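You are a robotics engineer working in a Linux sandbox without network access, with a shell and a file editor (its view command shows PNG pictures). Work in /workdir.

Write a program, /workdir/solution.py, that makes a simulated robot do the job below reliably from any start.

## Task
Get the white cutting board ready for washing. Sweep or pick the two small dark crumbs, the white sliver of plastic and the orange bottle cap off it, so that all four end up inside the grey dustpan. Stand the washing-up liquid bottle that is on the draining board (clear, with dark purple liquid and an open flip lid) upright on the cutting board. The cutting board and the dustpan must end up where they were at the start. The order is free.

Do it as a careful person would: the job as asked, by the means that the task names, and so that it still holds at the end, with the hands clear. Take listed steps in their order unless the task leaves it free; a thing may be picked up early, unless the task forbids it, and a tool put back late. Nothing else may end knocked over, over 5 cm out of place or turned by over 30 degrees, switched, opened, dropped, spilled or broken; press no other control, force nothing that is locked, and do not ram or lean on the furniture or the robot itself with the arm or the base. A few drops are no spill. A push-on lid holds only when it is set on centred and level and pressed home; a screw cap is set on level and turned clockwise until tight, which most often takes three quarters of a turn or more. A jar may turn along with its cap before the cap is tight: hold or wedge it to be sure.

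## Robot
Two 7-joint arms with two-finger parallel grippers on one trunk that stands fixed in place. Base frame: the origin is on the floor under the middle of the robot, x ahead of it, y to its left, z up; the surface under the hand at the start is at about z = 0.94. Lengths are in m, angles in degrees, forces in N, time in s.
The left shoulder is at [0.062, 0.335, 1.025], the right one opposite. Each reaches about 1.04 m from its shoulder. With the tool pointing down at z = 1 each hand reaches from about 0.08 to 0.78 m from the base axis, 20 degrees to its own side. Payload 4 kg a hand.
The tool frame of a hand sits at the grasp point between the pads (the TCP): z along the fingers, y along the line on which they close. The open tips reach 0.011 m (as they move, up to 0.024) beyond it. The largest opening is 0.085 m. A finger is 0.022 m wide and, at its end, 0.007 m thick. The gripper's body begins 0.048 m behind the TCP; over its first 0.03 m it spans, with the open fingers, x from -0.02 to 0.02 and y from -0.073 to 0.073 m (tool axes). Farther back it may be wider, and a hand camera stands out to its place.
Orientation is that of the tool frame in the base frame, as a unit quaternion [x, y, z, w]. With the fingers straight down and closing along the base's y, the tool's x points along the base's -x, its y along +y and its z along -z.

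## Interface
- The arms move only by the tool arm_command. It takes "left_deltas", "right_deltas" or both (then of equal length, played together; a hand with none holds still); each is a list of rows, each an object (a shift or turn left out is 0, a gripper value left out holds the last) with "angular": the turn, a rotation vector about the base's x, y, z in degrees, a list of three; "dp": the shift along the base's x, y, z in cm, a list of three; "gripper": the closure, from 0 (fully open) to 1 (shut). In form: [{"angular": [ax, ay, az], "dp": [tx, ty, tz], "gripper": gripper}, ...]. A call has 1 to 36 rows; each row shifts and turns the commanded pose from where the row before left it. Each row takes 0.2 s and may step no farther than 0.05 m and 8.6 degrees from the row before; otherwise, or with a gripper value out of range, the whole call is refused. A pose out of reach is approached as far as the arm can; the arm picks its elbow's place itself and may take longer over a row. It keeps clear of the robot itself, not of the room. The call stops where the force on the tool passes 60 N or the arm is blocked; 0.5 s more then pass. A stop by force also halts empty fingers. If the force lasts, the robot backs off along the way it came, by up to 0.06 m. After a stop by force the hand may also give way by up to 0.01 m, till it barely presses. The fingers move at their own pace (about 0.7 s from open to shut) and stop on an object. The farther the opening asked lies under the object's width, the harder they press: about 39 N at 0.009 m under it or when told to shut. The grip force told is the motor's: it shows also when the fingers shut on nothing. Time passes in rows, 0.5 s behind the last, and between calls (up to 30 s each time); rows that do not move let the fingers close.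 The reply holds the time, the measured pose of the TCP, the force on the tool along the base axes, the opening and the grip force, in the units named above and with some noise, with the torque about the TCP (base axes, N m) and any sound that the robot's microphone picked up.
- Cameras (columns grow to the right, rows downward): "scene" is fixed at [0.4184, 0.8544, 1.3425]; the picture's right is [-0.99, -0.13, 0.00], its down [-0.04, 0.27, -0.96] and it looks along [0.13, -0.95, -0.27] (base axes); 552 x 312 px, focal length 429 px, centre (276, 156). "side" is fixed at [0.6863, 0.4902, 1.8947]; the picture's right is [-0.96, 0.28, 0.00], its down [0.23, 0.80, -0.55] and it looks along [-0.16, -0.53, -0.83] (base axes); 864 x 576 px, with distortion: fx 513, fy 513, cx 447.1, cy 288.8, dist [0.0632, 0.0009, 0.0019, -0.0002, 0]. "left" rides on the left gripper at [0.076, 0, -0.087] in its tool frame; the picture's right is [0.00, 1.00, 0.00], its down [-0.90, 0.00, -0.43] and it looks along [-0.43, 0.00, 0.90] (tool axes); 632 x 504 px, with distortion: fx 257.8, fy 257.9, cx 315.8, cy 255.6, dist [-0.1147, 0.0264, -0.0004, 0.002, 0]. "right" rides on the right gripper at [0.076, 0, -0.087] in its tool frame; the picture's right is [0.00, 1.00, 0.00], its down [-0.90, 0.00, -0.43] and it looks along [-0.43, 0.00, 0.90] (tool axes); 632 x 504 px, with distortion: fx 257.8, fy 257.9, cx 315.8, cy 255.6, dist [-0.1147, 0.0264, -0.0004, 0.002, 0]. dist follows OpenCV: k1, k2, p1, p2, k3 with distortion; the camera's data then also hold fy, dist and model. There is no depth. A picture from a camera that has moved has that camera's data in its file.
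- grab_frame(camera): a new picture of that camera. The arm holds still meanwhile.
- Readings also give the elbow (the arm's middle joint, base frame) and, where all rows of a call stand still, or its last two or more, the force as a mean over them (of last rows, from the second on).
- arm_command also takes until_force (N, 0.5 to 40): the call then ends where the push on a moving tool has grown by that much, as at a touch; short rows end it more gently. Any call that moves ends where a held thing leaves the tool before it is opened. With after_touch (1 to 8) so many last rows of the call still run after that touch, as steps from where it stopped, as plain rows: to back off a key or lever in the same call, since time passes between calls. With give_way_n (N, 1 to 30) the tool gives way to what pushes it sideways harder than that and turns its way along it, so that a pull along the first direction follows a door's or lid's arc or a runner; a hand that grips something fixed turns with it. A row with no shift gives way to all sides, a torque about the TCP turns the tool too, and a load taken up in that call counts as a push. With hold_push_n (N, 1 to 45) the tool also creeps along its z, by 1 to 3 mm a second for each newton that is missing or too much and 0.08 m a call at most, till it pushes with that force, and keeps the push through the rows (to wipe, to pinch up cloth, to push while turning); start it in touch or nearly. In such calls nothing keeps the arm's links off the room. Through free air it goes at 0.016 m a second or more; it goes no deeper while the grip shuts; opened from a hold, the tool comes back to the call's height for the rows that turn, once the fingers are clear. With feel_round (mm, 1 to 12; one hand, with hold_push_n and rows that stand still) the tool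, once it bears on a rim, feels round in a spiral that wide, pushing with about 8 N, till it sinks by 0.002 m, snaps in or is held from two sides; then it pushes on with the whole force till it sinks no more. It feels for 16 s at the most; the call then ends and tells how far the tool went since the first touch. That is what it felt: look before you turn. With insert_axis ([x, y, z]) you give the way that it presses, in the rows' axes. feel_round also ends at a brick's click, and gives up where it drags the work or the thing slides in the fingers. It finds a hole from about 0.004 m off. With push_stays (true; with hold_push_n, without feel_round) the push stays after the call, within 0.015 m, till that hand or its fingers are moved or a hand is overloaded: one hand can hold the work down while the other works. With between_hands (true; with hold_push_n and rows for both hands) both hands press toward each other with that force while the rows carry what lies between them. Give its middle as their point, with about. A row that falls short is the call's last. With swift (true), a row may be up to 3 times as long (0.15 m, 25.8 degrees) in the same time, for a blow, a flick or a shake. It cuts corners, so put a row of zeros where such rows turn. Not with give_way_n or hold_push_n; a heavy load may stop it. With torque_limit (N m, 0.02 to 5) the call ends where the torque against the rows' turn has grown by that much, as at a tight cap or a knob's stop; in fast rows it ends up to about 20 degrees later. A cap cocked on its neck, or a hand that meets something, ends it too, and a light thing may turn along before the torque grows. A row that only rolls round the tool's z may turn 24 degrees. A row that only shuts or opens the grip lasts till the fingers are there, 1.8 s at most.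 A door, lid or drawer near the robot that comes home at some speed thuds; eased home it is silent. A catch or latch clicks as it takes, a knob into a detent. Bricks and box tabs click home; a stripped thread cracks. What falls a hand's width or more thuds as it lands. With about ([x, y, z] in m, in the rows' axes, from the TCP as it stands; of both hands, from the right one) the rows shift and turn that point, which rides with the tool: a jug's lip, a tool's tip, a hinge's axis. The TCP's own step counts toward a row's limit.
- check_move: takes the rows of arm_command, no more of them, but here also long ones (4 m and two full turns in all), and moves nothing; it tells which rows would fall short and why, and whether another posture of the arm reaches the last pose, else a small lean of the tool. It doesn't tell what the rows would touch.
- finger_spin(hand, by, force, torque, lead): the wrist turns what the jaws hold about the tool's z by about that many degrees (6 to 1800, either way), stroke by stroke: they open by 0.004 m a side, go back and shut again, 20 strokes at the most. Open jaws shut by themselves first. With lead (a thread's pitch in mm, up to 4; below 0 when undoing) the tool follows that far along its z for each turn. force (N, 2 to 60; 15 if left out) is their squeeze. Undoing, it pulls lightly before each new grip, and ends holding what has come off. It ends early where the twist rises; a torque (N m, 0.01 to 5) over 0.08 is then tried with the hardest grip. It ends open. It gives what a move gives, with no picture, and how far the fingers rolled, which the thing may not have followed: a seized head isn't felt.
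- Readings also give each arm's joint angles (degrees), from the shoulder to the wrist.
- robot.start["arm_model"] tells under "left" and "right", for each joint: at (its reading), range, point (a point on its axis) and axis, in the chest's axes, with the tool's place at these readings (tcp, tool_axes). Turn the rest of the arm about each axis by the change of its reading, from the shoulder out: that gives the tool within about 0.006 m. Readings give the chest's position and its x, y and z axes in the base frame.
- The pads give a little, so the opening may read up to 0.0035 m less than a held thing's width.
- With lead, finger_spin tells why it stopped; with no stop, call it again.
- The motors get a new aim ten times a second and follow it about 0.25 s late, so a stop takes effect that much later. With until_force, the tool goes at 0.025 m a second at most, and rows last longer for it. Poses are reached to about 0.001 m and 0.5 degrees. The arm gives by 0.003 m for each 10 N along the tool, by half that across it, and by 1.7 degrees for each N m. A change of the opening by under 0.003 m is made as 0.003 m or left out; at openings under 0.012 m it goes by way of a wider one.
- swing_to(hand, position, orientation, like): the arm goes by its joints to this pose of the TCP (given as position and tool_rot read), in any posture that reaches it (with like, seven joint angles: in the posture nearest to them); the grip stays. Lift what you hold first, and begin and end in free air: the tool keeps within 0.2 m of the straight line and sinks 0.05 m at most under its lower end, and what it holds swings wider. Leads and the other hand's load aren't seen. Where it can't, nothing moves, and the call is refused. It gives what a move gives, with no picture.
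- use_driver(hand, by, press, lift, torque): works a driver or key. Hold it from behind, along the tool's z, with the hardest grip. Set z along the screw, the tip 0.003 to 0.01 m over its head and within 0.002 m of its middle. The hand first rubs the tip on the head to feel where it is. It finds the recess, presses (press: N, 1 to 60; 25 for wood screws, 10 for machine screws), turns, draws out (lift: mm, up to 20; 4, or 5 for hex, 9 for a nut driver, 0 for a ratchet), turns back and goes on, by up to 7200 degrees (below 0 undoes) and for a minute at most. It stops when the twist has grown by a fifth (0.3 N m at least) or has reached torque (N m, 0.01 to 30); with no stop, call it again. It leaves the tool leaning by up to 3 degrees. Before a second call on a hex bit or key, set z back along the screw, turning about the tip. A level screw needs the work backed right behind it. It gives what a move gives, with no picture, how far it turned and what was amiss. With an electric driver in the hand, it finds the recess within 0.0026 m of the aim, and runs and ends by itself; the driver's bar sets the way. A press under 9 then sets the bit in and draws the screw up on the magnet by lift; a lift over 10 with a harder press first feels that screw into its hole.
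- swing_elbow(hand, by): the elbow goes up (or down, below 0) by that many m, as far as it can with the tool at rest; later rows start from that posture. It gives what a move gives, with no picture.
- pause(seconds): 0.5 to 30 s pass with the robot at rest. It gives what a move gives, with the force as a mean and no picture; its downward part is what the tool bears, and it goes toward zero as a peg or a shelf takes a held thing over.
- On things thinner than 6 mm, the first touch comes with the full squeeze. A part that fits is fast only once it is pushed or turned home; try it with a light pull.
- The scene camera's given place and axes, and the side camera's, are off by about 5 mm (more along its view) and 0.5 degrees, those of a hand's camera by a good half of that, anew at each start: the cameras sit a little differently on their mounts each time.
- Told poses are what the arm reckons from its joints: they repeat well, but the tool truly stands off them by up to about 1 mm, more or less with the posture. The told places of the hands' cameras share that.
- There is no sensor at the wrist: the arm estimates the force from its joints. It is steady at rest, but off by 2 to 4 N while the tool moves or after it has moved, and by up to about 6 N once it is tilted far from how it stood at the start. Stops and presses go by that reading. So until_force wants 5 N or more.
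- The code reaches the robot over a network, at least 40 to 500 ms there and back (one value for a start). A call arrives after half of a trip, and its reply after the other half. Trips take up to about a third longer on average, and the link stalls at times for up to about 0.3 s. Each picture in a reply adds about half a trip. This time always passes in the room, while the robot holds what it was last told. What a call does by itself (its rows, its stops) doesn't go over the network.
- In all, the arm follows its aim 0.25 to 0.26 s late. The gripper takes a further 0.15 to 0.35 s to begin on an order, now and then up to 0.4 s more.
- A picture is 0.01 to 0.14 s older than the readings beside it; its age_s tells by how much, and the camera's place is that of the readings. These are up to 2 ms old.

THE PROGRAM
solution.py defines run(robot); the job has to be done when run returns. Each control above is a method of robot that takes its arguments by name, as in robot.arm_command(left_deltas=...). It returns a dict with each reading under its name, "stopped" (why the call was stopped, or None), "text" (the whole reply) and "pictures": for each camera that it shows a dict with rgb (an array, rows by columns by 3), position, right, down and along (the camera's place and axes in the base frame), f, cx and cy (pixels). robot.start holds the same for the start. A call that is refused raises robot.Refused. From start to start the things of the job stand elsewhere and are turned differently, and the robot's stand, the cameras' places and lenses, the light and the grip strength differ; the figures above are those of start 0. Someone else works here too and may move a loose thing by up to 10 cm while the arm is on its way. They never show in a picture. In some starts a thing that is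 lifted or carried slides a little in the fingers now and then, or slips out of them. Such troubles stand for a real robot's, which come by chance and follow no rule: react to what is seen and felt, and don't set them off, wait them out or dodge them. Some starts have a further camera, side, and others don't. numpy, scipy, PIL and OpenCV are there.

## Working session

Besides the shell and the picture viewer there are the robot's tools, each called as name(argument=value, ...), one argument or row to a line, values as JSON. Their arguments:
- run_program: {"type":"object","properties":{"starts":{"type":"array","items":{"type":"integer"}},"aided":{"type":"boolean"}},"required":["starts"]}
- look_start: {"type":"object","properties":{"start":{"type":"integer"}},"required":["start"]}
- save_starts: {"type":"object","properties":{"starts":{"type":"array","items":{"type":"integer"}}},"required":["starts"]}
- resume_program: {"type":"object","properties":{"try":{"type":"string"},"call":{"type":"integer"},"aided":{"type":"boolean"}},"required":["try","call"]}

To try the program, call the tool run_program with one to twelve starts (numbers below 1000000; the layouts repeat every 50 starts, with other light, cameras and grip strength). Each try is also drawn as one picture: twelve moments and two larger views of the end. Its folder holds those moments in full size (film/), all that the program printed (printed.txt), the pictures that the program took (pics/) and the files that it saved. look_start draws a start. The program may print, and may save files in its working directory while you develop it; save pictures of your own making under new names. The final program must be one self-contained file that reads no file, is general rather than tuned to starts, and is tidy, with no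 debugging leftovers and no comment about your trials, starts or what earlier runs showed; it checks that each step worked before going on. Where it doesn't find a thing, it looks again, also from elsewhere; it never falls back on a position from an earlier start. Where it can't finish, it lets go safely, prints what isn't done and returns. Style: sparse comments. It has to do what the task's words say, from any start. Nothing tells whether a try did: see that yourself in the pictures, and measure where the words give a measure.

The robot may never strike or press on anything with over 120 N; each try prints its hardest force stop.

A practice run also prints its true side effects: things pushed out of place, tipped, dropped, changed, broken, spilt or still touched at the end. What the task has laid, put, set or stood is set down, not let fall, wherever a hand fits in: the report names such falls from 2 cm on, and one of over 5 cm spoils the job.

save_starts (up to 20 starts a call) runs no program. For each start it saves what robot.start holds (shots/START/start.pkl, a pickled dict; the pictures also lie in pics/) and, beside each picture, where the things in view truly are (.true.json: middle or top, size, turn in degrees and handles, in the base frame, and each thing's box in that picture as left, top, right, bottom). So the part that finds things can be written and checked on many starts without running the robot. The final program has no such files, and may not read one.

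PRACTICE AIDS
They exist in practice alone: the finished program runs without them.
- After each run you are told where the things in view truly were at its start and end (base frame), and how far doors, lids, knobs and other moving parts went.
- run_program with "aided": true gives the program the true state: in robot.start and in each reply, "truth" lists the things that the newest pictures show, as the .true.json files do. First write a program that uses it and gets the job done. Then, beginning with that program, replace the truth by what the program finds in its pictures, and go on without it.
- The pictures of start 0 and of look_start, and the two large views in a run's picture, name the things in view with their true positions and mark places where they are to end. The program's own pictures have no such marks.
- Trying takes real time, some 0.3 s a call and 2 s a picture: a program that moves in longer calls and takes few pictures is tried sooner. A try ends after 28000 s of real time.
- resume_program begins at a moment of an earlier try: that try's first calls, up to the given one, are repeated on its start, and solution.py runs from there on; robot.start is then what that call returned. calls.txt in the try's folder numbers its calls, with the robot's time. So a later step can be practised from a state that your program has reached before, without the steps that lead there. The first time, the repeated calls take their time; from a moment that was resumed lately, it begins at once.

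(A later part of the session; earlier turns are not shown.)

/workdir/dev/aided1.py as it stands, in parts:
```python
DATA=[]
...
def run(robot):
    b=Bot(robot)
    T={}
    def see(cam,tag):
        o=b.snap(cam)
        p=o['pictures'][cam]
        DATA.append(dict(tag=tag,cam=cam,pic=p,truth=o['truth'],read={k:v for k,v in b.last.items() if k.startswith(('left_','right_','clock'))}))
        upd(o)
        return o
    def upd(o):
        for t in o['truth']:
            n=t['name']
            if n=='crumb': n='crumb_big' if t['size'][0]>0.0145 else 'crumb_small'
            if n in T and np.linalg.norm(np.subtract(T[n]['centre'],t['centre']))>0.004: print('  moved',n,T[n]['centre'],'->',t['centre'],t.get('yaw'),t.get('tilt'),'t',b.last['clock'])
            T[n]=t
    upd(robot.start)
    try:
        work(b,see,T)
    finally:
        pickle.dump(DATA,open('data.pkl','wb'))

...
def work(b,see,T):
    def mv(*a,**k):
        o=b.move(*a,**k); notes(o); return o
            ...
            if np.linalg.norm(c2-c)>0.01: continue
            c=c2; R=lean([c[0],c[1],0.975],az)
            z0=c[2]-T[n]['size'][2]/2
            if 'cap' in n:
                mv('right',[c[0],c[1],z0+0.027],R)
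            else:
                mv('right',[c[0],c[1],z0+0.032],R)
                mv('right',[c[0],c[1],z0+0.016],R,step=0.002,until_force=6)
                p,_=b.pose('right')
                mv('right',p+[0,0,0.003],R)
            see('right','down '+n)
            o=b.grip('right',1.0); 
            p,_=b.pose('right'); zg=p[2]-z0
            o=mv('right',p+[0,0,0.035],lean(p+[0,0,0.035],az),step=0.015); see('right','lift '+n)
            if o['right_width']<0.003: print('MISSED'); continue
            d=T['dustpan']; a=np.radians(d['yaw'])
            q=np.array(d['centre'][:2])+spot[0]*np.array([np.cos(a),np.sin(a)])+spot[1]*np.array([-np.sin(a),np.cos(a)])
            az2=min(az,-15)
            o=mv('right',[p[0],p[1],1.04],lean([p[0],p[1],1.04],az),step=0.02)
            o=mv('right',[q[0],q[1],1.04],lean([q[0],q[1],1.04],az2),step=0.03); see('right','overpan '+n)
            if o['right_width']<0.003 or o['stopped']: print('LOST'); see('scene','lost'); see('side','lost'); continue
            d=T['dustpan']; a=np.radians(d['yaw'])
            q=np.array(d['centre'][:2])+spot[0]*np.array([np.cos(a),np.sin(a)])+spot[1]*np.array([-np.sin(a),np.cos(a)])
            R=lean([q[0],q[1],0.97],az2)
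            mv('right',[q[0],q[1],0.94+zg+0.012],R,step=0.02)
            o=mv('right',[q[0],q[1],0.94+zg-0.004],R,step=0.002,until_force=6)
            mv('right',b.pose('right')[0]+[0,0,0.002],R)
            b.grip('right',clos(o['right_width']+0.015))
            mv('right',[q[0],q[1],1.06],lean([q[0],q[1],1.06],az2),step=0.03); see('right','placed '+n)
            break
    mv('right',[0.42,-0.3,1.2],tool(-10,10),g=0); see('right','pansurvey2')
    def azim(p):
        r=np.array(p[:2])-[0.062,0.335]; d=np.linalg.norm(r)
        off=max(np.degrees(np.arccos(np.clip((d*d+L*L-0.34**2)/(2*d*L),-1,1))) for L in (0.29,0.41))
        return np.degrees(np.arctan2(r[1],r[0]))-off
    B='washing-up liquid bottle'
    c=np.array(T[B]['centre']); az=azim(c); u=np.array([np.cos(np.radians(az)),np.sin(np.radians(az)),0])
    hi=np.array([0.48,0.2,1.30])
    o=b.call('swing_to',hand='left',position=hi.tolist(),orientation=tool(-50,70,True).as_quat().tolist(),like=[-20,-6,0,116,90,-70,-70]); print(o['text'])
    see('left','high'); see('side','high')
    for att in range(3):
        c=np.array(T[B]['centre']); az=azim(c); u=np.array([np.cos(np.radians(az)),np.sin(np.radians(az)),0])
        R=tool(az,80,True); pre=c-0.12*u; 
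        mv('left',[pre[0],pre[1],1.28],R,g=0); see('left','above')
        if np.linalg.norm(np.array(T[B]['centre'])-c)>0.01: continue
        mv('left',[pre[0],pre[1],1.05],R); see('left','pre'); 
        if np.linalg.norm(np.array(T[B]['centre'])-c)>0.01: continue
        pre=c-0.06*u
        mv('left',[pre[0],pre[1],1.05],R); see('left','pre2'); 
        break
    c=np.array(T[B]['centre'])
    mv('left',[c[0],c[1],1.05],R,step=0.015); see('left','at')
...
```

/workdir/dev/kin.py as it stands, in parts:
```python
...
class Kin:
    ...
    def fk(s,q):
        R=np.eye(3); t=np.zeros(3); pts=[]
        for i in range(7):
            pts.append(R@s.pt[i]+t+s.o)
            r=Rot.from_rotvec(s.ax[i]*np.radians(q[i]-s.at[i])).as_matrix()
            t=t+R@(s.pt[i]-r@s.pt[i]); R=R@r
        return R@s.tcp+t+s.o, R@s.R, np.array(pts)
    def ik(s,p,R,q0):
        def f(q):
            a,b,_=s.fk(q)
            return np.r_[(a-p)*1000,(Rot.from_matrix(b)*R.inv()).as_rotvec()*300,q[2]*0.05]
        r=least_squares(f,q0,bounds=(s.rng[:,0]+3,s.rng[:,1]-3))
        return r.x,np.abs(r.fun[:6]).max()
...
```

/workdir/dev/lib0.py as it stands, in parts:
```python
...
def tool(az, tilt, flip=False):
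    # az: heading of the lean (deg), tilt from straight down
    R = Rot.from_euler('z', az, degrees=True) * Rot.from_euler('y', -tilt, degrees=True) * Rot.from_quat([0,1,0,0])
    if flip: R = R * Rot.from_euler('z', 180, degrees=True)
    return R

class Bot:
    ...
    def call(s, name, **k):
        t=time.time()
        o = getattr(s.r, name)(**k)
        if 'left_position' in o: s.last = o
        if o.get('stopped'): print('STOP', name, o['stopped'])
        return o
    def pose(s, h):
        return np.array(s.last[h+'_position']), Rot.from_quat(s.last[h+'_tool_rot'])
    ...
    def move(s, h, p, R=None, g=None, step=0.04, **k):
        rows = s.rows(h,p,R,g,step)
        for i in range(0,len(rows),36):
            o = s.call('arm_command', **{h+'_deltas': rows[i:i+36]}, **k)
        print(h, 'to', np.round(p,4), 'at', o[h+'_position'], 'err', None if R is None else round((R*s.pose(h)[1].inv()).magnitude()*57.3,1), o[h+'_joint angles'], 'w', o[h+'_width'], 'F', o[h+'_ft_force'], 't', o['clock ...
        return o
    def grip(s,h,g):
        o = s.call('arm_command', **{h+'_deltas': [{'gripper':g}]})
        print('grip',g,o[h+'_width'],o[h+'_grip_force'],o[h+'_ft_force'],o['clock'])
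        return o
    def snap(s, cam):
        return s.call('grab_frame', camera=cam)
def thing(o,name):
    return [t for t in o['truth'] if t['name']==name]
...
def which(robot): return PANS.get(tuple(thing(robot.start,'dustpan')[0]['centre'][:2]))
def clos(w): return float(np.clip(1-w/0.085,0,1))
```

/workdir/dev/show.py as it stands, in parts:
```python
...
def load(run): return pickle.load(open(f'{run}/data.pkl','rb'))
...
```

run_program(
  starts=[0,3,4,9],
  aided=true,
)

```text
start 0: the program ran to its end; ended at 18 s after 16 calls; force stops 0; side effects: none; picture: runs/005_start0/film.png
truly, at the start (base frame, m): crumb middle [0.432, 0.09, 0.954], turned -90.0 degrees; dustpan middle [0.544, -0.342, 0.972], turned -38.0 degrees; crumb middle [0.411, 0.03, 0.954], turned -90.0 degrees; plastic scrap middle [0.419, -0.05, 0.955], turned -90.0 degrees; plant feed bottle cap middle [0.51, 0.06, 0.963], turned -90.0 degrees; washing-up liquid bottle middle [0.76, 0.306, 1.041], turned -161.0 degrees; plastic board middle [0.45, 0.03, 0.945], turned -90.0 degrees; sponge middle [0.66, 0.03, 0.956]; washing-up liquid bottle cap middle [0.76, 0.306, 1.143], turned -161.0 degrees; washing-up liquid bottle flip lid middle [0.751, 0.333, 1.146], turned to 176.0 degrees (shut 0.0, open 185.0)
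truly, at the end (base frame, m): crumb middle [0.434, 0.089, 0.954], turned -83.0 degrees; dustpan middle [0.544, -0.342, 0.972], turned -38.0 degrees; crumb middle [0.411, 0.03, 0.954], turned -90.0 degrees; plastic scrap middle [0.419, -0.05, 0.955], turned -90.0 degrees; plant feed bottle cap middle [0.51, 0.06, 0.963], turned -90.0 degrees; washing-up liquid bottle middle [0.76, 0.306, 1.041], turned -161.0 degrees; plastic board middle [0.45, 0.03, 0.945], turned -90.0 degrees; sponge middle [0.66, 0.03, 0.956]; washing-up liquid bottle cap middle [0.76, 0.306, 1.143], turned -161.0 degrees; washing-up liquid bottle flip lid middle [0.751, 0.333, 1.146], turned to 176.0 degrees (shut 0.0, open 185.0); tap lever middle [0.699, 0.514, 1.25], turned to -0.0 degrees (shut 0.0, open 26.0); tap spout middle [0.669, 0.571, 1.138], turned to -27.8 degrees (shut -75.0, open 75.0); tap temperature swivel middle [0.727, 0.514, 1.245], turned to 0.0 degrees (shut -45.0, open 45.0)
truly, parts that move: washing-up liquid bottle flip lid turns from 0 (shut) to 185 (open) degrees: 176 at the start, 176 to 176 on the way, 176 at the end; tap lever turns from 0 (shut) to 26 (open) degrees: -0 at the start, -0 to -0 on the way, -0 at the end; tap spout turns from -75 (shut) to 75 (open) degrees: -27.8 at the start, -27.8 to -27.8 on the way, -27.8 at the end; tap temperature swivel turns from -45 (shut) to 45 (open) degrees: 0 at the start, 0 to 0 on the way, 0 at the end
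1 step [0.4317, 0.0897, 0.9749] [-0.8, -1.6, 1.4]
grip 0.7529411764705882 0.0207 0.1 [-0.2, -0.8, 2.5] 9.3
grip 0.788235294117647 0.0176 0.8 [-0.3, -0.9, 1.7] 10.5
grip 0.8235294117647058 0.0129 0.0 [-0.7, -0.9, 3.5] 11.8
grip 0.8588235294117647 0.0132 2.7 [-1.0, -0.6, 4.0] 13.1
grip 0.8941176470588235 0.0129 11.8 [-0.9, -0.6, 4.0] 14.2
[0.432, 0.09, 0.955] -90.0 15 [0.4325, 0.0897, 0.9753]
right to [0.432 0.09  1.   ] at [0.4314, 0.0903, 0.9991] err 0.0 [53.2, 36.5, 9.5, 63.6, -5.7, 80.2, 45.4] w 0.0129 F [0.1, 0.0, 0.8] t 15.1
[0.43, 0.09, 0.979] -90.0 15 12.6
right to [0.432 0.09  0.978] at [0.4318, 0.0899, 0.9788] err 0.1 [53.0, 37.1, 9.2, 66.3, -5.7, 76.9, 45.6] w 0.0129 F [-1.3, -1.0, 2.0] t 15.9
grip 0.6 0.0336 0.0 [-1.3, -0.8, 1.4] 17.1
right to [0.432 0.09  1.05 ] at [0.4322, 0.0897, 1.0499] err 0.1 [52.4, 35.7, 8.8, 55.7, -5.1, 88.8, 44.8] w 0.0336 F [-0.5, -1.0, 0.4] t 18.1

start 3: the program ran to its end; ended at 21 s after 18 calls; force stops 0; side effects: none; picture: runs/005_start3/film.png
truly, at the start (base frame, m): crumb middle [0.432, 0.09, 0.954], turned -90.0 degrees; dustpan middle [0.639, -0.343, 0.972], turned -101.0 degrees; crumb middle [0.411, 0.03, 0.954], turned -90.0 degrees; plastic scrap middle [0.419, -0.05, 0.955], turned -90.0 degrees; plant feed bottle cap middle [0.51, 0.06, 0.963], turned -90.0 degrees; washing-up liquid bottle middle [0.641, 0.294, 1.041], turned -77.0 degrees; plastic board middle [0.45, 0.03, 0.945], turned -90.0 degrees; washing-up liquid bottle flip lid middle [0.613, 0.287, 1.146], turned to 176.0 degrees (shut 0.0, open 185.0); washing-up liquid bottle cap middle [0.641, 0.294, 1.143], turned -77.0 degrees; sponge middle [0.66, 0.03, 0.956]
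truly, at the end (base frame, m): crumb middle [0.433, 0.09, 0.954], turned -90.0 degrees; dustpan middle [0.639, -0.343, 0.972], turned -101.0 degrees; crumb middle [0.411, 0.032, 0.954], turned -107.0 degrees; plastic scrap middle [0.42, -0.05, 0.955], turned -90.0 degrees; plant feed bottle cap middle [0.51, 0.06, 0.963], turned -90.0 degrees; washing-up liquid bottle middle [0.641, 0.294, 1.041], turned -77.0 degrees; plastic board middle [0.45, 0.03, 0.945], turned -90.0 degrees; sponge middle [0.66, 0.03, 0.956]; washing-up liquid bottle flip lid middle [0.613, 0.287, 1.146], turned to 176.0 degrees (shut 0.0, open 185.0); washing-up liquid bottle cap middle [0.641, 0.294, 1.143], turned -77.0 degrees; tap lever middle [0.699, 0.514, 1.25], turned to -0.0 degrees (shut 0.0, open 26.0); tap spout middle [0.669, 0.571, 1.138], turned to -27.8 degrees (shut -75.0, open 75.0); tap temperature swivel middle [0.727, 0.514, 1.245], turned to 0.0 degrees (shut -45.0, open 45.0)
truly, parts that move: washing-up liquid bottle flip lid turns from 0 (shut) to 185 (open) degrees: 176 at the start, 176 to 176 on the way, 176 at the end; tap lever turns from 0 (shut) to 26 (open) degrees: -0 at the start, -0 to -0 on the way, -0 at the end; tap spout turns from -75 (shut) to 75 (open) degrees: -27.8 at the start, -27.8 to -27.8 on the way, -27.8 at the end; tap temperature swivel turns from -45 (shut) to 45 (open) degrees: 0 at the start, 0 to 0 on the way, 0 at the end
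0 step [0.4112, 0.0303, 0.9742] [0.8, -0.9, 2.0]
grip 0.7529411764705882 0.0208 0.5 [0.6, 0.5, 2.1] 8.6
grip 0.788235294117647 0.018 0.2 [1.5, 0.5, 1.5] 9.9
grip 0.8235294117647058 0.0152 1.5 [0.0, -0.5, 3.6] 11.1
grip 0.8588235294117647 0.0124 0.6 [-0.6, -0.5, 3.8] 12.4
grip 0.8941176470588235 0.0088 2.4 [0.5, -0.2, 3.5] 13.3
STOP arm_command stopped in row 1 (right hand): the held thing left the tool; the commanded pose is now the measured one
grip 0.9294117647058823 0.006 0.1 [0.0, 0.2, 3.0] 15.3
grip 0.9647058823529411 0.0032 0.0 [1.5, 0.3, 1.7] 16.6
[0.414, 0.031, 0.954] -105.0 2 [0.4121, 0.0305, 0.9793]
right to [0.411 0.03  1.   ] at [0.4104, 0.0308, 1.0004] err 0.3 [49.4, 28.1, 6.1, 77.8, -3.0, 73.9, 46.7] w 0.0032 F [0.2, 0.4, -0.4] t 17.4
[0.414, 0.031, 0.954] -106.0 2 0.0
right to [0.411 0.03  0.978] at [0.411, 0.0308, 0.9793] err 0.6 [49.0, 29.5, 5.7, 79.5, -3.1, 71.5, 47.4] w 0.0036 F [-0.1, 0.7, 5.2] t 18.3
grip 0.6 0.0344 0.0 [0.2, -0.4, 1.5] 19.8
right to [0.411 0.03  1.05 ] at [0.4114, 0.0287, 1.0485] err 0.2 [48.6, 26.7, 5.4, 71.1, -2.5, 82.1, 46.5] w 0.0344 F [0.9, 0.0, 0.0] t 20.8

start 4: the program ran to its end; ended at 16 s after 12 calls; force stops 0; side effects: none; picture: runs/005_start4/film.png
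truly, at the start (base frame, m): crumb middle [0.432, 0.09, 0.954], turned -90.0 degrees; dustpan middle [0.63, -0.372, 0.972], turned 121.0 degrees; crumb middle [0.411, 0.03, 0.954], turned -90.0 degrees; plastic scrap middle [0.419, -0.05, 0.955], turned -90.0 degrees; plant feed bottle cap middle [0.51, 0.06, 0.963], turned -90.0 degrees; washing-up liquid bottle middle [0.753, 0.243, 1.041], turned 118.0 degrees; plastic board middle [0.45, 0.03, 0.945], turned -90.0 degrees; sponge middle [0.66, 0.03, 0.956]; washing-up liquid bottle cap middle [0.753, 0.243, 1.143], turned 118.0 degrees
truly, at the end (base frame, m): crumb middle [0.438, 0.086, 0.953], turned -123.0 degrees; dustpan middle [0.63, -0.372, 0.972], turned 121.0 degrees; crumb middle [0.411, 0.03, 0.954], turned -90.0 degrees; plastic scrap middle [0.42, -0.05, 0.955], turned -90.0 degrees; plant feed bottle cap middle [0.51, 0.06, 0.963], turned -90.0 degrees; washing-up liquid bottle middle [0.753, 0.243, 1.041], turned 118.0 degrees; plastic board middle [0.45, 0.03, 0.945], turned -90.0 degrees; sponge middle [0.66, 0.03, 0.956]; washing-up liquid bottle cap middle [0.753, 0.243, 1.143], turned 118.0 degrees; washing-up liquid bottle flip lid middle [0.778, 0.256, 1.146], turned to 176.0 degrees (shut 0.0, open 185.0); tap lever middle [0.699, 0.514, 1.25], turned to -0.0 degrees (shut 0.0, open 26.0); tap spout middle [0.669, 0.571, 1.138], turned to -27.8 degrees (shut -75.0, open 75.0)
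truly, parts that move: tap lever turns from 0 (shut) to 26 (open) degrees: -0 at the start, -0 to -0 on the way, -0 at the end; tap spout turns from -75 (shut) to 75 (open) degrees: -27.8 at the start, -27.8 to -27.8 on the way, -27.8 at the end; washing-up liquid bottle flip lid turns from 0 (shut) to 185 (open) degrees: 176 at the start, 176 to 176 on the way, 176 at the end
1 full [0.4317, 0.0899, 0.9745] [1.6, -0.1, 2.3]
grip 1 0.0056 29.9 [1.0, -0.7, 2.3] 10.1
[0.432, 0.088, 0.961] -79.0 85 [0.4317, 0.0899, 0.9749]
right to [0.432 0.09  1.   ] at [0.4323, 0.0901, 0.999] err 0.5 [53.3, 36.6, 10.3, 63.5, -6.5, 80.3, 45.7] w 0.0056 F [0.8, -0.9, 0.5] t 11.5
[0.433, 0.088, 0.986] -79.0 85 30.6
right to [0.432 0.09  0.978] at [0.4316, 0.0902, 0.9781] err 0.2 [53.6, 37.3, 10.0, 66.1, -6.1, 77.2, 45.9] w 0.0056 F [1.4, -0.1, 1.2] t 12.8
grip 0.6 0.0341 0.1 [1.4, -1.1, 1.3] 14.4
right to [0.432 0.09  1.05 ] at [0.431, 0.0901, 1.05] err 0.2 [52.9, 35.7, 9.6, 55.7, -5.5, 88.9, 45.2] w 0.0341 F [1.5, 0.1, -0.8] t 15.6

start 9: the program ran to its end; ended at 14 s after 12 calls; force stops 0; side effects: none; picture: runs/005_start9/film.png
truly, at the start (base frame, m): crumb middle [0.432, 0.09, 0.954], turned -90.0 degrees; dustpan middle [0.564, -0.364, 0.972], turned 74.0 degrees; crumb middle [0.411, 0.03, 0.954], turned -90.0 degrees; plastic scrap middle [0.419, -0.05, 0.955], turned -90.0 degrees; plant feed bottle cap middle [0.51, 0.06, 0.963], turned -90.0 degrees; washing-up liquid bottle middle [0.737, 0.148, 1.041], turned -161.0 degrees; plastic board middle [0.45, 0.03, 0.945], turned -90.0 degrees; washing-up liquid bottle flip lid middle [0.728, 0.175, 1.146], turned to 176.0 degrees (shut 0.0, open 185.0); washing-up liquid bottle cap middle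 [0.737, 0.148, 1.143], turned -161.0 degrees; sponge middle [0.66, 0.03, 0.956]
truly, at the end (base frame, m): crumb middle [0.433, 0.09, 0.954], turned -90.0 degrees; dustpan middle [0.564, -0.364, 0.972], turned 74.0 degrees; crumb middle [0.387, 0.039, 0.954], turned 131.0 degrees; plastic scrap middle [0.419, -0.05, 0.955], turned -90.0 degrees; plant feed bottle cap middle [0.51, 0.06, 0.963], turned -90.0 degrees; washing-up liquid bottle middle [0.737, 0.148, 1.041], turned -161.0 degrees; plastic board middle [0.45, 0.03, 0.945], turned -90.0 degrees; sponge middle [0.66, 0.03, 0.956]; washing-up liquid bottle cap middle [0.737, 0.148, 1.143], turned -161.0 degrees; washing-up liquid bottle flip lid middle [0.728, 0.175, 1.146], turned to 176.0 degrees (shut 0.0, open 185.0); tap lever middle [0.699, 0.514, 1.25], turned to -0.0 degrees (shut 0.0, open 26.0); tap spout middle [0.669, 0.571, 1.138], turned to -27.8 degrees (shut -75.0, open 75.0); tap temperature swivel middle [0.727, 0.514, 1.245], turned to 0.0 degrees (shut -45.0, open 45.0)
truly, parts that move: washing-up liquid bottle flip lid turns from 0 (shut) to 185 (open) degrees: 176 at the start, 176 to 176 on the way, 176 at the end; tap lever turns from 0 (shut) to 26 (open) degrees: -0 at the start, -0 to -0 on the way, -0 at the end; tap spout turns from -75 (shut) to 75 (open) degrees: -27.8 at the start, -27.8 to -27.8 on the way, -27.8 at the end; tap temperature swivel turns from -45 (shut) to 45 (open) degrees: 0 at the start, 0 to 0 on the way, 0 at the end
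0 full [0.4107, 0.0301, 0.9756] [0.1, 0.6, 1.5]
grip 1 0.0065 38.1 [0.1, 0.7, 1.9] 9.1
[0.411, 0.031, 0.954] -96.0 4 [0.4107, 0.0303, 0.9765]
STOP arm_command stopped in row 1 (right hand): the held thing left the tool; the commanded pose is now the measured one
right to [0.411 0.03  1.   ] at [0.4109, 0.029, 0.9983] err 0.2 [50.0, 28.2, 7.2, 78.0, -3.4, 73.8, 47.5] w 0.0 F [-1.2, 0.9, 0.2] t 10.1
[0.405, 0.039, 0.954] 131.0 2 28.2
right to [0.411 0.03  0.978] at [0.4112, 0.0302, 0.9798] err 0.4 [49.9, 29.1, 6.9, 80.2, -3.5, 70.7, 47.6] w 0.0 F [1.1, 1.8, 4.8] t 11.2
grip 0.6 0.0338 0.4 [0.5, 0.9, 2.5] 12.6
right to [0.411 0.03  1.05 ] at [0.4114, 0.0303, 1.0485] err 0.3 [49.4, 26.9, 6.5, 70.9, -3.0, 82.2, 46.6] w 0.0338 F [-0.1, 0.4, -1.0] t 13.6
```

```bash
cd /workdir; python3 - <<'E'
import pickle
D=pickle.load(open('runs/004_start0/data.pkl','rb'))
print({k for d in D for t in d['truth'] for k in t})
E
cat > dev/t3.py <<'E'
def run(robot):
    b=Bot(robot); k=which(robot)
    dz,mode={0:(0,'full'),3:(0,'two'),4:(0.0015,'two'),9:(-0.0015,'two')}[k]
    import io,contextlib
    out=[]
    with contextlib.redirect_stdout(io.StringIO()):
        b.move('left',[0.33,0.33,1.25],tool(10,15))
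        b.move('right',[0.42,0.05,1.05],tool(0,0),g=clos(0.028)); b.snap('right')
        for big in (0,1):
          def crumb(): return [t for t in thing(b.last,'crumb') if (t['size'][0]>0.0145)==big][0]
          home=crumb()['centre']
          for rel in (0,30,60,90,120,150,0,90):
            t=crumb(); c=t['centre']
            if c[2]<0.95: out.append('off board'); break
            az=(t['yaw']+90+rel)%180-180+20
            az=(t['yaw']+90+rel-20)%180+20-180
            R=tool(az,0)
            b.move('right',[c[0],c[1],1.0],R,g=clos(0.028))
            b.move('right',[c[0],c[1],0.981],R)
            o=b.move('right',[c[0],c[1],0.966],R,step=0.002,until_force=6)
            z0=o['right_position'][2]
            if dz: o=b.move('right',[c[0],c[1],0.9745+dz],R)
            z1=o['right_position'][2]
            a=np.radians(rel); w=np.hypot(t['size'][0]*np.cos(a),t['size'][1]*np.sin(a))
            s=f"{'B' if big else 's'} rel{rel:3d} t0 {t['tilt']:3d} z{z0:.4f}/{z1:.4f}"
            tg=0 if mode=='full' else w-0.0055
            o=b.grip('right',clos(tg)); s+=f" tg{tg*1e3:.1f} w{o['right_width']*1e3:.1f} F{o['right_grip_force']:.0f} up{(o['right_position'][2]-z1)*1e3:.1f} Fz{o['right_ft_force'][2]:.0f}"
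            if mode=='two' and o['right_grip_force']<6:
                o=b.grip('right',clos(max(0.0006,tg-0.004))); s+=f" | w{o['right_width']*1e3:.1f} F{o['right_grip_force']:.0f}"
            o=b.move('right',[home[0],home[1],1.0],R,step=0.01); t=crumb()
            h=t['centre'][2]-(o['right_position'][2]-0.024)
            s+=f" => {'OK' if h>-0.01 else 'FAIL'} h{h*1e3:.0f} tilt{t['tilt']} w{o['right_width']*1e3:.1f} F{o['right_grip_force']:.0f}"
            if h<-0.01: s+=f" moved{np.linalg.norm(np.subtract(t['centre'],c))*1e3:.0f}"
            else: b.move('right',[home[0],home[1],0.981],R)
            b.grip('right',clos(0.028)); b.move('right',[home[0],home[1],1.0],R)
            out.append(s)
    open('res.txt','w').write(f'{k} {dz} {mode}\n'+'\n'.join(out)+'\n')
E
cat dev/lib0.py dev/t3.py > solution.py
```

```text
{'foot_top_z', 'moves', 'tilt', 'pivot', 'centre', 'corners', 'handles', 'shut_open', 'yaw', 'top_z', 'name', 'now', 'size', 'axis'}
```

run_program(
  starts=[0,3,4,9],
  aided=true,
)

```text
start 0: the program ran to its end; ended at 166 s after 127 calls; force stops 0; side effects: crumb broken; crumb broken; picture: runs/006_start0/film.png
truly, at the start (base frame, m): crumb middle [0.432, 0.09, 0.954], turned -90.0 degrees; dustpan middle [0.544, -0.342, 0.972], turned -38.0 degrees; crumb middle [0.411, 0.03, 0.954], turned -90.0 degrees; plastic scrap middle [0.419, -0.05, 0.955], turned -90.0 degrees; plant feed bottle cap middle [0.51, 0.06, 0.963], turned -90.0 degrees; washing-up liquid bottle middle [0.76, 0.306, 1.041], turned -161.0 degrees; plastic board middle [0.45, 0.03, 0.945], turned -90.0 degrees; sponge middle [0.66, 0.03, 0.956]; washing-up liquid bottle cap middle [0.76, 0.306, 1.143], turned -161.0 degrees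; washing-up liquid bottle flip lid middle [0.751, 0.333, 1.146], turned to 176.0 degrees (shut 0.0, open 185.0)
truly, at the end (base frame, m): crumb middle [0.432, 0.093, 0.953], turned 19.0 degrees; dustpan middle [0.544, -0.342, 0.972], turned -38.0 degrees; crumb middle [0.409, 0.031, 0.953], turned -47.0 degrees; plastic scrap middle [0.419, -0.049, 0.955], turned -91.0 degrees; plant feed bottle cap middle [0.508, 0.061, 0.963], turned -90.0 degrees; washing-up liquid bottle middle [0.76, 0.306, 1.041], turned -161.0 degrees; plastic board middle [0.45, 0.03, 0.945], turned -90.0 degrees; sponge middle [0.66, 0.03, 0.956]; tap lever middle [0.699, 0.514, 1.25], turned to -0.0 degrees (shut 0.0, open 26.0); washing-up liquid bottle cap middle [0.76, 0.306, 1.143], turned -161.0 degrees; washing-up liquid bottle flip lid middle [0.751, 0.333, 1.146], turned to 176.0 degrees (shut 0.0, open 185.0); tap spout middle [0.669, 0.571, 1.138], turned to -27.8 degrees (shut -75.0, open 75.0); tap temperature swivel middle [0.727, 0.514, 1.245], turned to 0.0 degrees (shut -45.0, open 45.0)
truly, parts that move: washing-up liquid bottle flip lid turns from 0 (shut) to 185 (open) degrees: 176 at the start, 176 to 176 on the way, 176 at the end; tap lever turns from 0 (shut) to 26 (open) degrees: -0 at the start, -0 to -0 on the way, -0 at the end; tap spout turns from -75 (shut) to 75 (open) degrees: -27.8 at the start, -27.8 to -27.8 on the way, -27.8 at the end; tap temperature swivel turns from -45 (shut) to 45 (open) degrees: 0 at the start, 0 to 0 on the way, 0 at the end

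start 3: the program ran to its end; ended at 183 s after 137 calls; force stops 1, the hardest at 60 N; side effects: none; picture: runs/006_start3/film.png
truly, at the start (base frame, m): crumb middle [0.432, 0.09, 0.954], turned -90.0 degrees; dustpan middle [0.639, -0.343, 0.972], turned -101.0 degrees; crumb middle [0.411, 0.03, 0.954], turned -90.0 degrees; plastic scrap middle [0.419, -0.05, 0.955], turned -90.0 degrees; plant feed bottle cap middle [0.51, 0.06, 0.963], turned -90.0 degrees; washing-up liquid bottle middle [0.641, 0.294, 1.041], turned -77.0 degrees; plastic board middle [0.45, 0.03, 0.945], turned -90.0 degrees; washing-up liquid bottle flip lid middle [0.613, 0.287, 1.146], turned to 176.0 degrees (shut 0.0, open 185.0); washing-up liquid bottle cap middle [0.641, 0.294, 1.143], turned -77.0 degrees; sponge middle [0.66, 0.03, 0.956]
truly, at the end (base frame, m): crumb middle [0.429, 0.086, 0.954], turned 111.0 degrees; dustpan middle [0.639, -0.343, 0.972], turned -101.0 degrees; crumb middle [0.4, 0.019, 0.953], turned 2.0 degrees; plastic scrap middle [0.42, -0.049, 0.955], turned -90.0 degrees; plant feed bottle cap middle [0.51, 0.06, 0.963], turned -90.0 degrees; washing-up liquid bottle middle [0.641, 0.294, 1.041], turned -77.0 degrees; plastic board middle [0.45, 0.031, 0.945], turned -90.0 degrees; sponge middle [0.66, 0.03, 0.956]; washing-up liquid bottle flip lid middle [0.613, 0.287, 1.146], turned to 176.0 degrees (shut 0.0, open 185.0); washing-up liquid bottle cap middle [0.641, 0.294, 1.143], turned -77.0 degrees; tap lever middle [0.699, 0.514, 1.25], turned to -0.0 degrees (shut 0.0, open 26.0); tap spout middle [0.669, 0.571, 1.138], turned to -27.8 degrees (shut -75.0, open 75.0); tap temperature swivel middle [0.727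, 0.514, 1.245], turned to 0.0 degrees (shut -45.0, open 45.0)
truly, parts that move: washing-up liquid bottle flip lid turns from 0 (shut) to 185 (open) degrees: 176 at the start, 176 to 176 on the way, 176 at the end; tap lever turns from 0 (shut) to 26 (open) degrees: -0 at the start, -0 to -0 on the way, -0 at the end; tap spout turns from -75 (shut) to 75 (open) degrees: -27.8 at the start, -27.8 to -27.8 on the way, -27.8 at the end; tap temperature swivel turns from -45 (shut) to 45 (open) degrees: 0 at the start, 0 to 0 on the way, 0 at the end

start 4: the program ran to its end; ended at 240 s after 155 calls; force stops 0; side effects: none; picture: runs/006_start4/film.png
truly, at the start (base frame, m): crumb middle [0.432, 0.09, 0.954], turned -90.0 degrees; dustpan middle [0.63, -0.372, 0.972], turned 121.0 degrees; crumb middle [0.411, 0.03, 0.954], turned -90.0 degrees; plastic scrap middle [0.419, -0.05, 0.955], turned -90.0 degrees; plant feed bottle cap middle [0.51, 0.06, 0.963], turned -90.0 degrees; washing-up liquid bottle middle [0.753, 0.243, 1.041], turned 118.0 degrees; plastic board middle [0.45, 0.03, 0.945], turned -90.0 degrees; sponge middle [0.66, 0.03, 0.956]; washing-up liquid bottle cap middle [0.753, 0.243, 1.143], turned 118.0 degrees
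truly, at the end (base frame, m): crumb middle [0.42, 0.088, 0.953], turned -95.0 degrees; dustpan middle [0.63, -0.372, 0.972], turned 121.0 degrees; crumb middle [0.409, 0.035, 0.953], turned -154.0 degrees; plastic scrap middle [0.42, -0.05, 0.955], turned -90.0 degrees; plant feed bottle cap middle [0.51, 0.06, 0.963], turned -90.0 degrees; washing-up liquid bottle middle [0.753, 0.243, 1.041], turned 118.0 degrees; plastic board middle [0.45, 0.03, 0.945], turned -90.0 degrees; sponge middle [0.66, 0.03, 0.956]; washing-up liquid bottle cap middle [0.753, 0.243, 1.143], turned 118.0 degrees; washing-up liquid bottle flip lid middle [0.778, 0.256, 1.146], turned to 176.0 degrees (shut 0.0, open 185.0); tap lever middle [0.699, 0.514, 1.25], turned to -0.0 degrees (shut 0.0, open 26.0); tap spout middle [0.669, 0.571, 1.138], turned to -27.8 degrees (shut -75.0, open 75.0)
truly, parts that move: tap lever turns from 0 (shut) to 26 (open) degrees: -0 at the start, -0 to -0 on the way, -0 at the end; tap spout turns from -75 (shut) to 75 (open) degrees: -27.8 at the start, -27.8 to -27.8 on the way, -27.8 at the end; washing-up liquid bottle flip lid turns from 0 (shut) to 185 (open) degrees: 176 at the start, 176 to 176 on the way, 176 at the end

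start 9: the program ran to its end; ended at 199 s after 149 calls; force stops 0; side effects: none; picture: runs/006_start9/film.png
truly, at the start (base frame, m): crumb middle [0.432, 0.09, 0.954], turned -90.0 degrees; dustpan middle [0.564, -0.364, 0.972], turned 74.0 degrees; crumb middle [0.411, 0.03, 0.954], turned -90.0 degrees; plastic scrap middle [0.419, -0.05, 0.955], turned -90.0 degrees; plant feed bottle cap middle [0.51, 0.06, 0.963], turned -90.0 degrees; washing-up liquid bottle middle [0.737, 0.148, 1.041], turned -161.0 degrees; plastic board middle [0.45, 0.03, 0.945], turned -90.0 degrees; washing-up liquid bottle flip lid middle [0.728, 0.175, 1.146], turned to 176.0 degrees (shut 0.0, open 185.0); washing-up liquid bottle cap middle [0.737, 0.148, 1.143], turned -161.0 degrees; sponge middle [0.66, 0.03, 0.956]
truly, at the end (base frame, m): crumb middle [0.44, 0.097, 0.954], turned -47.0 degrees; dustpan middle [0.564, -0.364, 0.972], turned 74.0 degrees; crumb middle [0.413, 0.03, 0.953], turned -167.0 degrees; plastic scrap middle [0.422, -0.038, 0.955], turned -91.0 degrees; plant feed bottle cap middle [0.514, 0.068, 0.963], turned -91.0 degrees; washing-up liquid bottle middle [0.737, 0.148, 1.041], turned -161.0 degrees; plastic board middle [0.454, 0.039, 0.945], turned -91.0 degrees; sponge middle [0.66, 0.03, 0.956]; washing-up liquid bottle flip lid middle [0.728, 0.175, 1.146], turned to 176.0 degrees (shut 0.0, open 185.0); washing-up liquid bottle cap middle [0.737, 0.148, 1.143], turned -161.0 degrees; tap lever middle [0.699, 0.514, 1.25], turned to -0.0 degrees (shut 0.0, open 26.0); tap spout middle [0.669, 0.571, 1.138], turned to -27.8 degrees (shut -75.0, open 75.0); tap temperature swivel middle [0.727, 0.514, 1.245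], turned to 0.0 degrees (shut -45.0, open 45.0)
truly, parts that move: washing-up liquid bottle flip lid turns from 0 (shut) to 185 (open) degrees: 176 at the start, 176 to 176 on the way, 176 at the end; tap lever turns from 0 (shut) to 26 (open) degrees: -0 at the start, -0 to -0 on the way, -0 at the end; tap spout turns from -75 (shut) to 75 (open) degrees: -27.8 at the start, -27.8 to -27.8 on the way, -27.8 at the end; tap temperature swivel turns from -45 (shut) to 45 (open) degrees: 0 at the start, 0 to 0 on the way, 0 at the end
```

```bash
cd /workdir; cat runs/006*/res.txt
```

```text
0 0 full
s rel  0 t0   2 z0.9747/0.9747 tg0.0 w8.1 F38 up0.8 Fz3 => OK h2 tilt2 w7.6 F39
s rel 30 t0  38 z0.9748/0.9748 tg0.0 w3.9 F34 up2.6 Fz6 => OK h1 tilt49 w3.6 F35
s rel 60 t0   5 z0.9747/0.9747 tg0.0 w0.0 F31 up4.2 Fz9 => FAIL h-19 tilt57 w0.0 F31 moved4
s rel 90 t0  57 z0.9747/0.9747 tg0.0 w5.9 F37 up0.5 Fz2 => OK h2 tilt54 w5.6 F37
s rel120 t0 166 z0.9748/0.9748 tg0.0 w6.7 F38 up0.5 Fz3 => OK h1 tilt164 w6.7 F38
s rel150 t0  56 z0.9747/0.9747 tg0.0 w5.3 F36 up0.4 Fz2 => OK h2 tilt55 w5.3 F36
s rel  0 t0 114 z0.9749/0.9749 tg0.0 w6.4 F37 up0.6 Fz1 => OK h2 tilt114 w6.4 F38
s rel 90 t0   2 z0.9745/0.9745 tg0.0 w5.6 F37 up0.5 Fz3 => OK h1 tilt3 w5.6 F37
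B rel  0 t0   5 z0.9748/0.9748 tg0.0 w12.3 F38 up0.5 Fz3 => OK h3 tilt5 w12.0 F39
B rel 30 t0   5 z0.9751/0.9751 tg0.0 w8.1 F39 up0.2 Fz4 => OK h3 tilt8 w7.3 F38
B rel 60 t0  59 z0.9749/0.9749 tg0.0 w6.4 F38 up0.7 Fz3 => OK h5 tilt77 w5.9 F37
B rel 90 t0   3 z0.9747/0.9747 tg0.0 w0.0 F29 up5.1 Fz7 => FAIL h-14 tilt2 w0.0 F31 moved2
B rel120 t0   3 z0.9748/0.9748 tg0.0 w0.0 F29 up5.4 Fz8 => FAIL h-11 tilt2 w0.0 F31 moved3
B rel150 t0   3 z0.9749/0.9749 tg0.0 w4.8 F35 up1.2 Fz2 => OK h4 tilt83 w4.8 F35
B rel  0 t0   2 z0.9748/0.9748 tg0.0 w10.4 F39 up0.5 Fz3 => OK h2 tilt3 w10.4 F39
B rel 90 t0   2 z0.9750/0.9750 tg0.0 w0.0 F30 up4.7 Fz7 => FAIL h-17 tilt2 w0.0 F32 moved1
3 0 two
s rel  0 t0   2 z0.9743/0.9743 tg6.5 w11.2 F17 up0.6 Fz2 => OK h2 tilt2 w11.2 F17
s rel 30 t0   2 z0.9742/0.9742 tg6.0 w11.2 F18 up0.5 Fz3 => OK h3 tilt5 w11.2 F17
s rel 60 t0   2 z0.9744/0.9744 tg5.0 w7.6 F28 up2.5 Fz5 => OK h1 tilt19 w7.2 F26
s rel 90 t0   3 z0.9745/0.9745 tg4.5 w8.0 F12 up0.6 Fz3 => OK h2 tilt3 w8.0 F11
s rel120 t0  31 z0.9742/0.9742 tg5.0 w4.8 F5 up0.5 Fz4 | w4.8 F5 => OK h7 tilt91 w4.8 F5
s rel150 t0 173 z0.9745/0.9745 tg6.0 w9.2 F10 up2.5 Fz6 => FAIL h-17 tilt173 w6.0 F0 moved3
s rel  0 t0 173 z0.9744/0.9744 tg6.5 w7.2 F3 up2.2 Fz5 | w5.6 F16 => OK h2 tilt120 w5.2 F15
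s rel 90 t0   5 z0.9743/0.9743 tg4.5 w7.2 F9 up0.5 Fz2 => OK h10 tilt85 w4.0 F34
B rel  0 t0   5 z0.9743/0.9743 tg11.5 w15.9 F12 up0.5 Fz3 => OK h3 tilt4 w15.9 F12
B rel 30 t0   5 z0.9743/0.9743 tg10.8 w11.2 F1 up0.7 Fz4 | w6.8 F1 => OK h8 tilt83 w6.8 F2
B rel 60 t0 156 z0.9743/0.9743 tg9.3 w9.2 F0 up0.8 Fz2 | w6.4 F6 => OK h8 tilt78 w6.4 F6
B rel 90 t0   5 z0.9742/0.9742 tg8.5 w8.8 F2 up3.8 Fz3 | w7.6 F22 => OK h-8 tilt129 w4.0 F0
B rel120 t0 129 z0.9745/0.9745 tg9.3 w10.0 F2 up0.7 Fz4 | w6.4 F5 => OK h4 tilt81 w6.4 F5
B rel150 t0 129 z0.9743/0.9743 tg10.8 w10.8 F0 up0.5 Fz2 | w6.4 F1 => OK h5 tilt80 w6.4 F1
B rel  0 t0 129 z0.9741/0.9741 tg11.5 w15.6 F13 up0.7 Fz1 => OK h2 tilt130 w15.6 F14
B rel 90 t0 129 z0.9744/0.9744 tg8.5 w6.4 F10 up4.1 Fz7 => OK h2 tilt103 w6.4 F10
4 0.0015 two
s rel  0 t0   2 z0.9745/0.9760 tg6.5 w6.8 F1 up1.3 Fz2 | w4.8 F12 => FAIL h-19 tilt31 w1.6 F0 moved4
s rel 30 t0  31 z0.9743/0.9759 tg6.0 w5.6 F0 up-0.5 Fz1 | w10.0 F0 => OK h5 tilt85 w4.0 F29
s rel 60 t0 174 z0.9745/0.9752 tg5.0 w5.2 F26 up1.6 Fz3 => OK h1 tilt118 w5.2 F27
s rel 90 t0 174 z0.9744/0.9754 tg4.5 w8.8 F14 up0.2 Fz0 => OK h2 tilt174 w8.8 F14
s rel120 t0 174 z0.9742/0.9753 tg5.0 w4.4 F2 up0.8 Fz-1 | w4.4 F3 => OK h4 tilt91 w4.4 F3
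s rel150 t0 174 z0.9743/0.9758 tg6.0 w8.1 F4 up2.2 Fz6 | w1.2 F0 => FAIL h-23 tilt174 w1.2 F0 moved2
s rel  0 t0 174 z0.9743/0.9758 tg6.5 w7.2 F0 up1.3 Fz3 | w0.0 F16 => FAIL h-17 tilt174 w2.0 F0 moved1
s rel 90 t0 174 z0.9744/0.9751 tg4.5 w4.4 F4 up3.7 Fz2 | w4.4 F4 => OK h1 tilt108 w4.4 F4
B rel  0 t0   5 z0.9741/0.9758 tg11.5 w16.0 F12 up0.1 Fz0 => OK h3 tilt5 w16.0 F13
B rel 30 t0   5 z0.9742/0.9755 tg10.8 w10.8 F0 up0.2 Fz1 | w9.2 F5 => OK h1 tilt14 w8.5 F3
B rel 60 t0   5 z0.9742/0.9756 tg9.3 w9.2 F2 up1.4 Fz3 | w8.8 F13 => OK h2 tilt17 w8.5 F12
B rel 90 t0   5 z0.9744/0.9755 tg8.5 w9.6 F5 up2.1 Fz5 | w9.2 F17 => OK h2 tilt40 w8.5 F13
B rel120 t0 129 z0.9742/0.9755 tg9.3 w9.6 F2 up0.5 Fz-0 | w6.0 F25 => OK h1 tilt105 w5.6 F25
B rel150 t0 154 z0.9743/0.9754 tg10.8 w10.8 F0 up0.9 Fz1 | w7.5 F4 => FAIL h-16 tilt130 w6.0 F0 moved2
B rel  0 t0 130 z0.9741/0.9762 tg11.5 w15.6 F12 up-0.1 Fz1 => OK h2 tilt131 w15.6 F11
B rel 90 t0 160 z0.9742/0.9763 tg8.5 w8.8 F3 up0.0 Fz1 | w8.5 F13 => OK h5 tilt126 w8.5 F13
9 -0.0015 two
s rel  0 t0   2 z0.9756/0.9754 tg6.5 w10.8 F20 up0.7 Fz5 => OK h1 tilt3 w10.8 F20
s rel 30 t0  31 z0.9755/0.9755 tg6.0 w6.1 F1 up0.7 Fz6 | w4.3 F33 => OK h4 tilt94 w4.3 F33
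s rel 60 t0 176 z0.9757/0.9756 tg5.0 w8.3 F12 up0.5 Fz7 => OK h1 tilt94 w4.3 F4
s rel 90 t0  30 z0.9758/0.9757 tg4.5 w7.2 F28 up0.5 Fz5 => OK h1 tilt30 w7.2 F27
s rel120 t0  29 z0.9760/0.9758 tg5.0 w4.3 F4 up0.5 Fz6 | w4.3 F4 => OK h5 tilt94 w4.3 F4
s rel150 t0   4 z0.9757/0.9757 tg6.0 w10.8 F0 up0.7 Fz-0 | w4.0 F35 => OK h4 tilt91 w4.0 F35
s rel  0 t0 177 z0.9756/0.9755 tg6.5 w8.6 F9 up1.4 Fz6 => FAIL h-18 tilt177 w6.1 F0 moved1
s rel 90 t0 177 z0.9756/0.9755 tg4.5 w7.9 F12 up0.8 Fz5 => OK h1 tilt177 w7.6 F30
B rel  0 t0   5 z0.9756/0.9757 tg11.5 w15.8 F15 up0.5 Fz5 => OK h2 tilt4 w15.8 F15
B rel 30 t0   5 z0.9758/0.9759 tg10.8 w11.5 F3 up0.4 Fz6 | w6.8 F1 => OK h5 tilt85 w6.8 F1
B rel 60 t0   5 z0.9760/0.9759 tg9.3 w9.7 F0 up0.5 Fz0 | w7.9 F13 => OK h4 tilt44 w7.9 F13
B rel 90 t0   5 z0.9759/0.9759 tg8.5 w11.9 F12 up0.8 Fz6 => FAIL h-17 tilt5 w7.9 F0 moved2
B rel120 t0   5 z0.9760/0.9759 tg9.3 w13.7 F14 up0.6 Fz6 => FAIL h-17 tilt2 w1.1 F0 moved35
B rel150 t0   5 z0.9756/0.9756 tg10.8 w15.5 F15 up1.0 Fz4 => OK h2 tilt5 w15.5 F15
B rel  0 t0   5 z0.9757/0.9758 tg11.5 w15.8 F13 up0.6 Fz6 => OK h1 tilt5 w15.8 F13
B rel 90 t0   5 z0.9759/0.9758 tg8.5 w11.5 F12 up1.3 Fz7 => OK h-10 tilt5 w7.6 F0
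```

```bash
cd /workdir; cat > dev/k2.py <<'E'
import sys; sys.path.insert(0,'dev')
from kin import *; from lib0 import tool
st=pickle.load(open('shots/0/start.pkl','rb'))
k=Kin(st,'left')
W=[((0.33,0.33,1.25),tool(10,15),[0,0,0,80,0,80,170]),((0.48,0.28,1.28),tool(-10,45,True),[0,0,0,100,0,30,0]),((0.52,0.22,1.30),tool(-35,85,True),[-15,-10,0,118,70,-35,-60])]
qs=[]
for p,R,q0 in W:
    q,e=k.ik(np.array(p),R,np.array(q0,float)); qs.append(q); print(p,q.round(0),round(e,2))
for a,b in zip(qs,qs[1:]):
    P=np.array([k.fk(a+(b-a)*s)[0] for s in np.linspace(0,1,21)])
    L=np.linspace(P[0],P[-1],21)
    print('dev',np.linalg.norm(P-L,axis=1).max().round(3),'minz',P[:,2].min().round(3),'maxx',P[:,0].max().round(3),'y',P[:,1].min().round(3),P[:,1].max().round(3))
for p,az in [((0.68,0.24,1.26),-28),((0.58,0.38,1.26),-25),((0.48,0.4,1.26),-50),((0.35,0.5,1.26),-80),((0.5,0.25,1.26),-45)]:
    q,e=k.ik(np.array(p),tool(az,82,True),qs[-1]); print(p,az,q.round(0),round(e,2))
E
python3 dev/k2.py
python3 - <<'E'
s=open('/workdir/dev/aided1.py').read()
s=s.replace("""                p,_=b.pose('right')
                mv('right',p+[0,0,0.003],R)
""","")
s=s.replace("o=b.grip('right',1.0); ","o=b.grip('right',clos({'plant feed bottle cap':0.035,'plastic scrap':0.012,'crumb_big':0.0115,'crumb_small':0.0065}[n]))")
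s=s.replace("if o['right_width']<0.003: print('MISSED')","if o['right_grip_force']<3: print('MISSED')").replace("if o['right_width']<0.003 or o['stopped']","if o['right_grip_force']<3 or o['stopped']")
s=s.replace("off=max(np.degrees(np.arccos(np.clip((d*d+L*L-0.34**2)/(2*d*L),-1,1))) for L in (0.29,0.41))","off=max([15]+[np.degrees(np.arccos(np.clip((d*d+L*L-0.34**2)/(2*d*L),-1,1))) for L in (0.29,0.41)])")
i=s.index("    hi=np.array"); j=s.index("    see('left','high')")
s=s[:i]+"""    for p,R,q in [((0.48,0.28,1.28),tool(-10,45,True),[7,-13,0,108,-3,40,0]),((0.52,0.22,1.30),tool(-35,85,True),[-18,-12,0,120,80,-50,-70])]:
        o=b.call('swing_to',hand='left',position=list(p),orientation=R.as_quat().tolist(),like=q); print(o['left_joint angles'],o['clock']); see('left','swing')
"""+s[j:]
s=s.replace("mv('left',[pre[0],pre[1],1.28],R,g=0)","mv('left',[pre[0]-0.05*u[0],pre[1]-0.05*u[1],1.26],R,g=0)")
s=s.replace("        pickle.dump(DATA","        sys.stdout=so; pickle.dump(DATA").replace("    upd(robot.start)\n","    upd(robot.start)\n    import sys; so=sys.stdout; sys.stdout=open('log.txt','w',buffering=1)\n")
open('/workdir/dev/aided1.py','w').write(s)
E
cat dev/lib0.py dev/aided1.py > solution.py
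```

```text
(0.33, 0.33, 1.25) [  4. -14.  -0.  82.   4.  97. 167.] 0.0
(0.48, 0.28, 1.28) [  3. -14.  -0.  92.  -6.  57.   8.] 0.0
(0.52, 0.22, 1.3) [-18. -10.   0. 121.  81. -54. -68.] 0.0
dev 0.012 minz 1.249 maxx 0.48 y 0.28 0.33
dev 0.2 minz 1.28 maxx 0.591 y 0.22 0.412
(0.68, 0.24, 1.26) -28 [ -9.  10.  -0. 106.  70. -39. -59.] 0.0
(0.58, 0.38, 1.26) -25 [-37.   3.   0. 114.  84. -61. -64.] 0.0
(0.48, 0.4, 1.26) -50 [-54.  13.   0. 102. 103. -99. -63.] 0.0
(0.35, 0.5, 1.26) -80 [ -93.   46.  -63.   71.  140. -114.  -82.] 0.05
(0.5, 0.25, 1.26) -45 [-32.  -3.   0. 119.  91. -75. -64.] 0.0
```

```bash
cd /workdir; cat > dev/k2.py <<'E'
import sys; sys.path.insert(0,'dev')
from kin import *; from lib0 import tool
st=pickle.load(open('shots/0/start.pkl','rb'))
k=Kin(st,'left')
W=[((0.33,0.33,1.25),tool(10,15),[0,0,0,80,0,80,170]),((0.54,0.22,1.30),tool(-10,70,True),[0,0,0,100,0,30,0]),((0.56,0.18,1.30),tool(-38,85,True),[-15,-10,0,118,70,-35,-60])]
qs=[]
for p,R,q0 in W:
    q,e=k.ik(np.array(p),R,np.array(q0,float)); qs.append(q); print(p,q.round(0),round(e,2))
for a,b in zip(qs,qs[1:]):
    P=np.array([k.fk(a+(b-a)*s)[0] for s in np.linspace(0,1,21)])
    L=np.linspace(P[0],P[-1],21)
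    print('dev',np.linalg.norm(P-L,axis=1).max().round(3),'minz',P[:,2].min().round(3),'maxx',P[:,0].max().round(3),'y',P[:,1].min().round(3),P[:,1].max().round(3))
E
python3 dev/k2.py
```

```text
(0.33, 0.33, 1.25) [  4. -14.  -0.  82.   4.  97. 167.] 0.0
(0.54, 0.22, 1.3) [ 17. -15.  -0. 110.  22.  17. -24.] 0.0
(0.56, 0.18, 1.3) [ -9.  -4.   0. 116.  77. -49. -65.] 0.0
dev 0.058 minz 1.244 maxx 0.54 y 0.22 0.331
dev 0.073 minz 1.3 maxx 0.592 y 0.18 0.237
```

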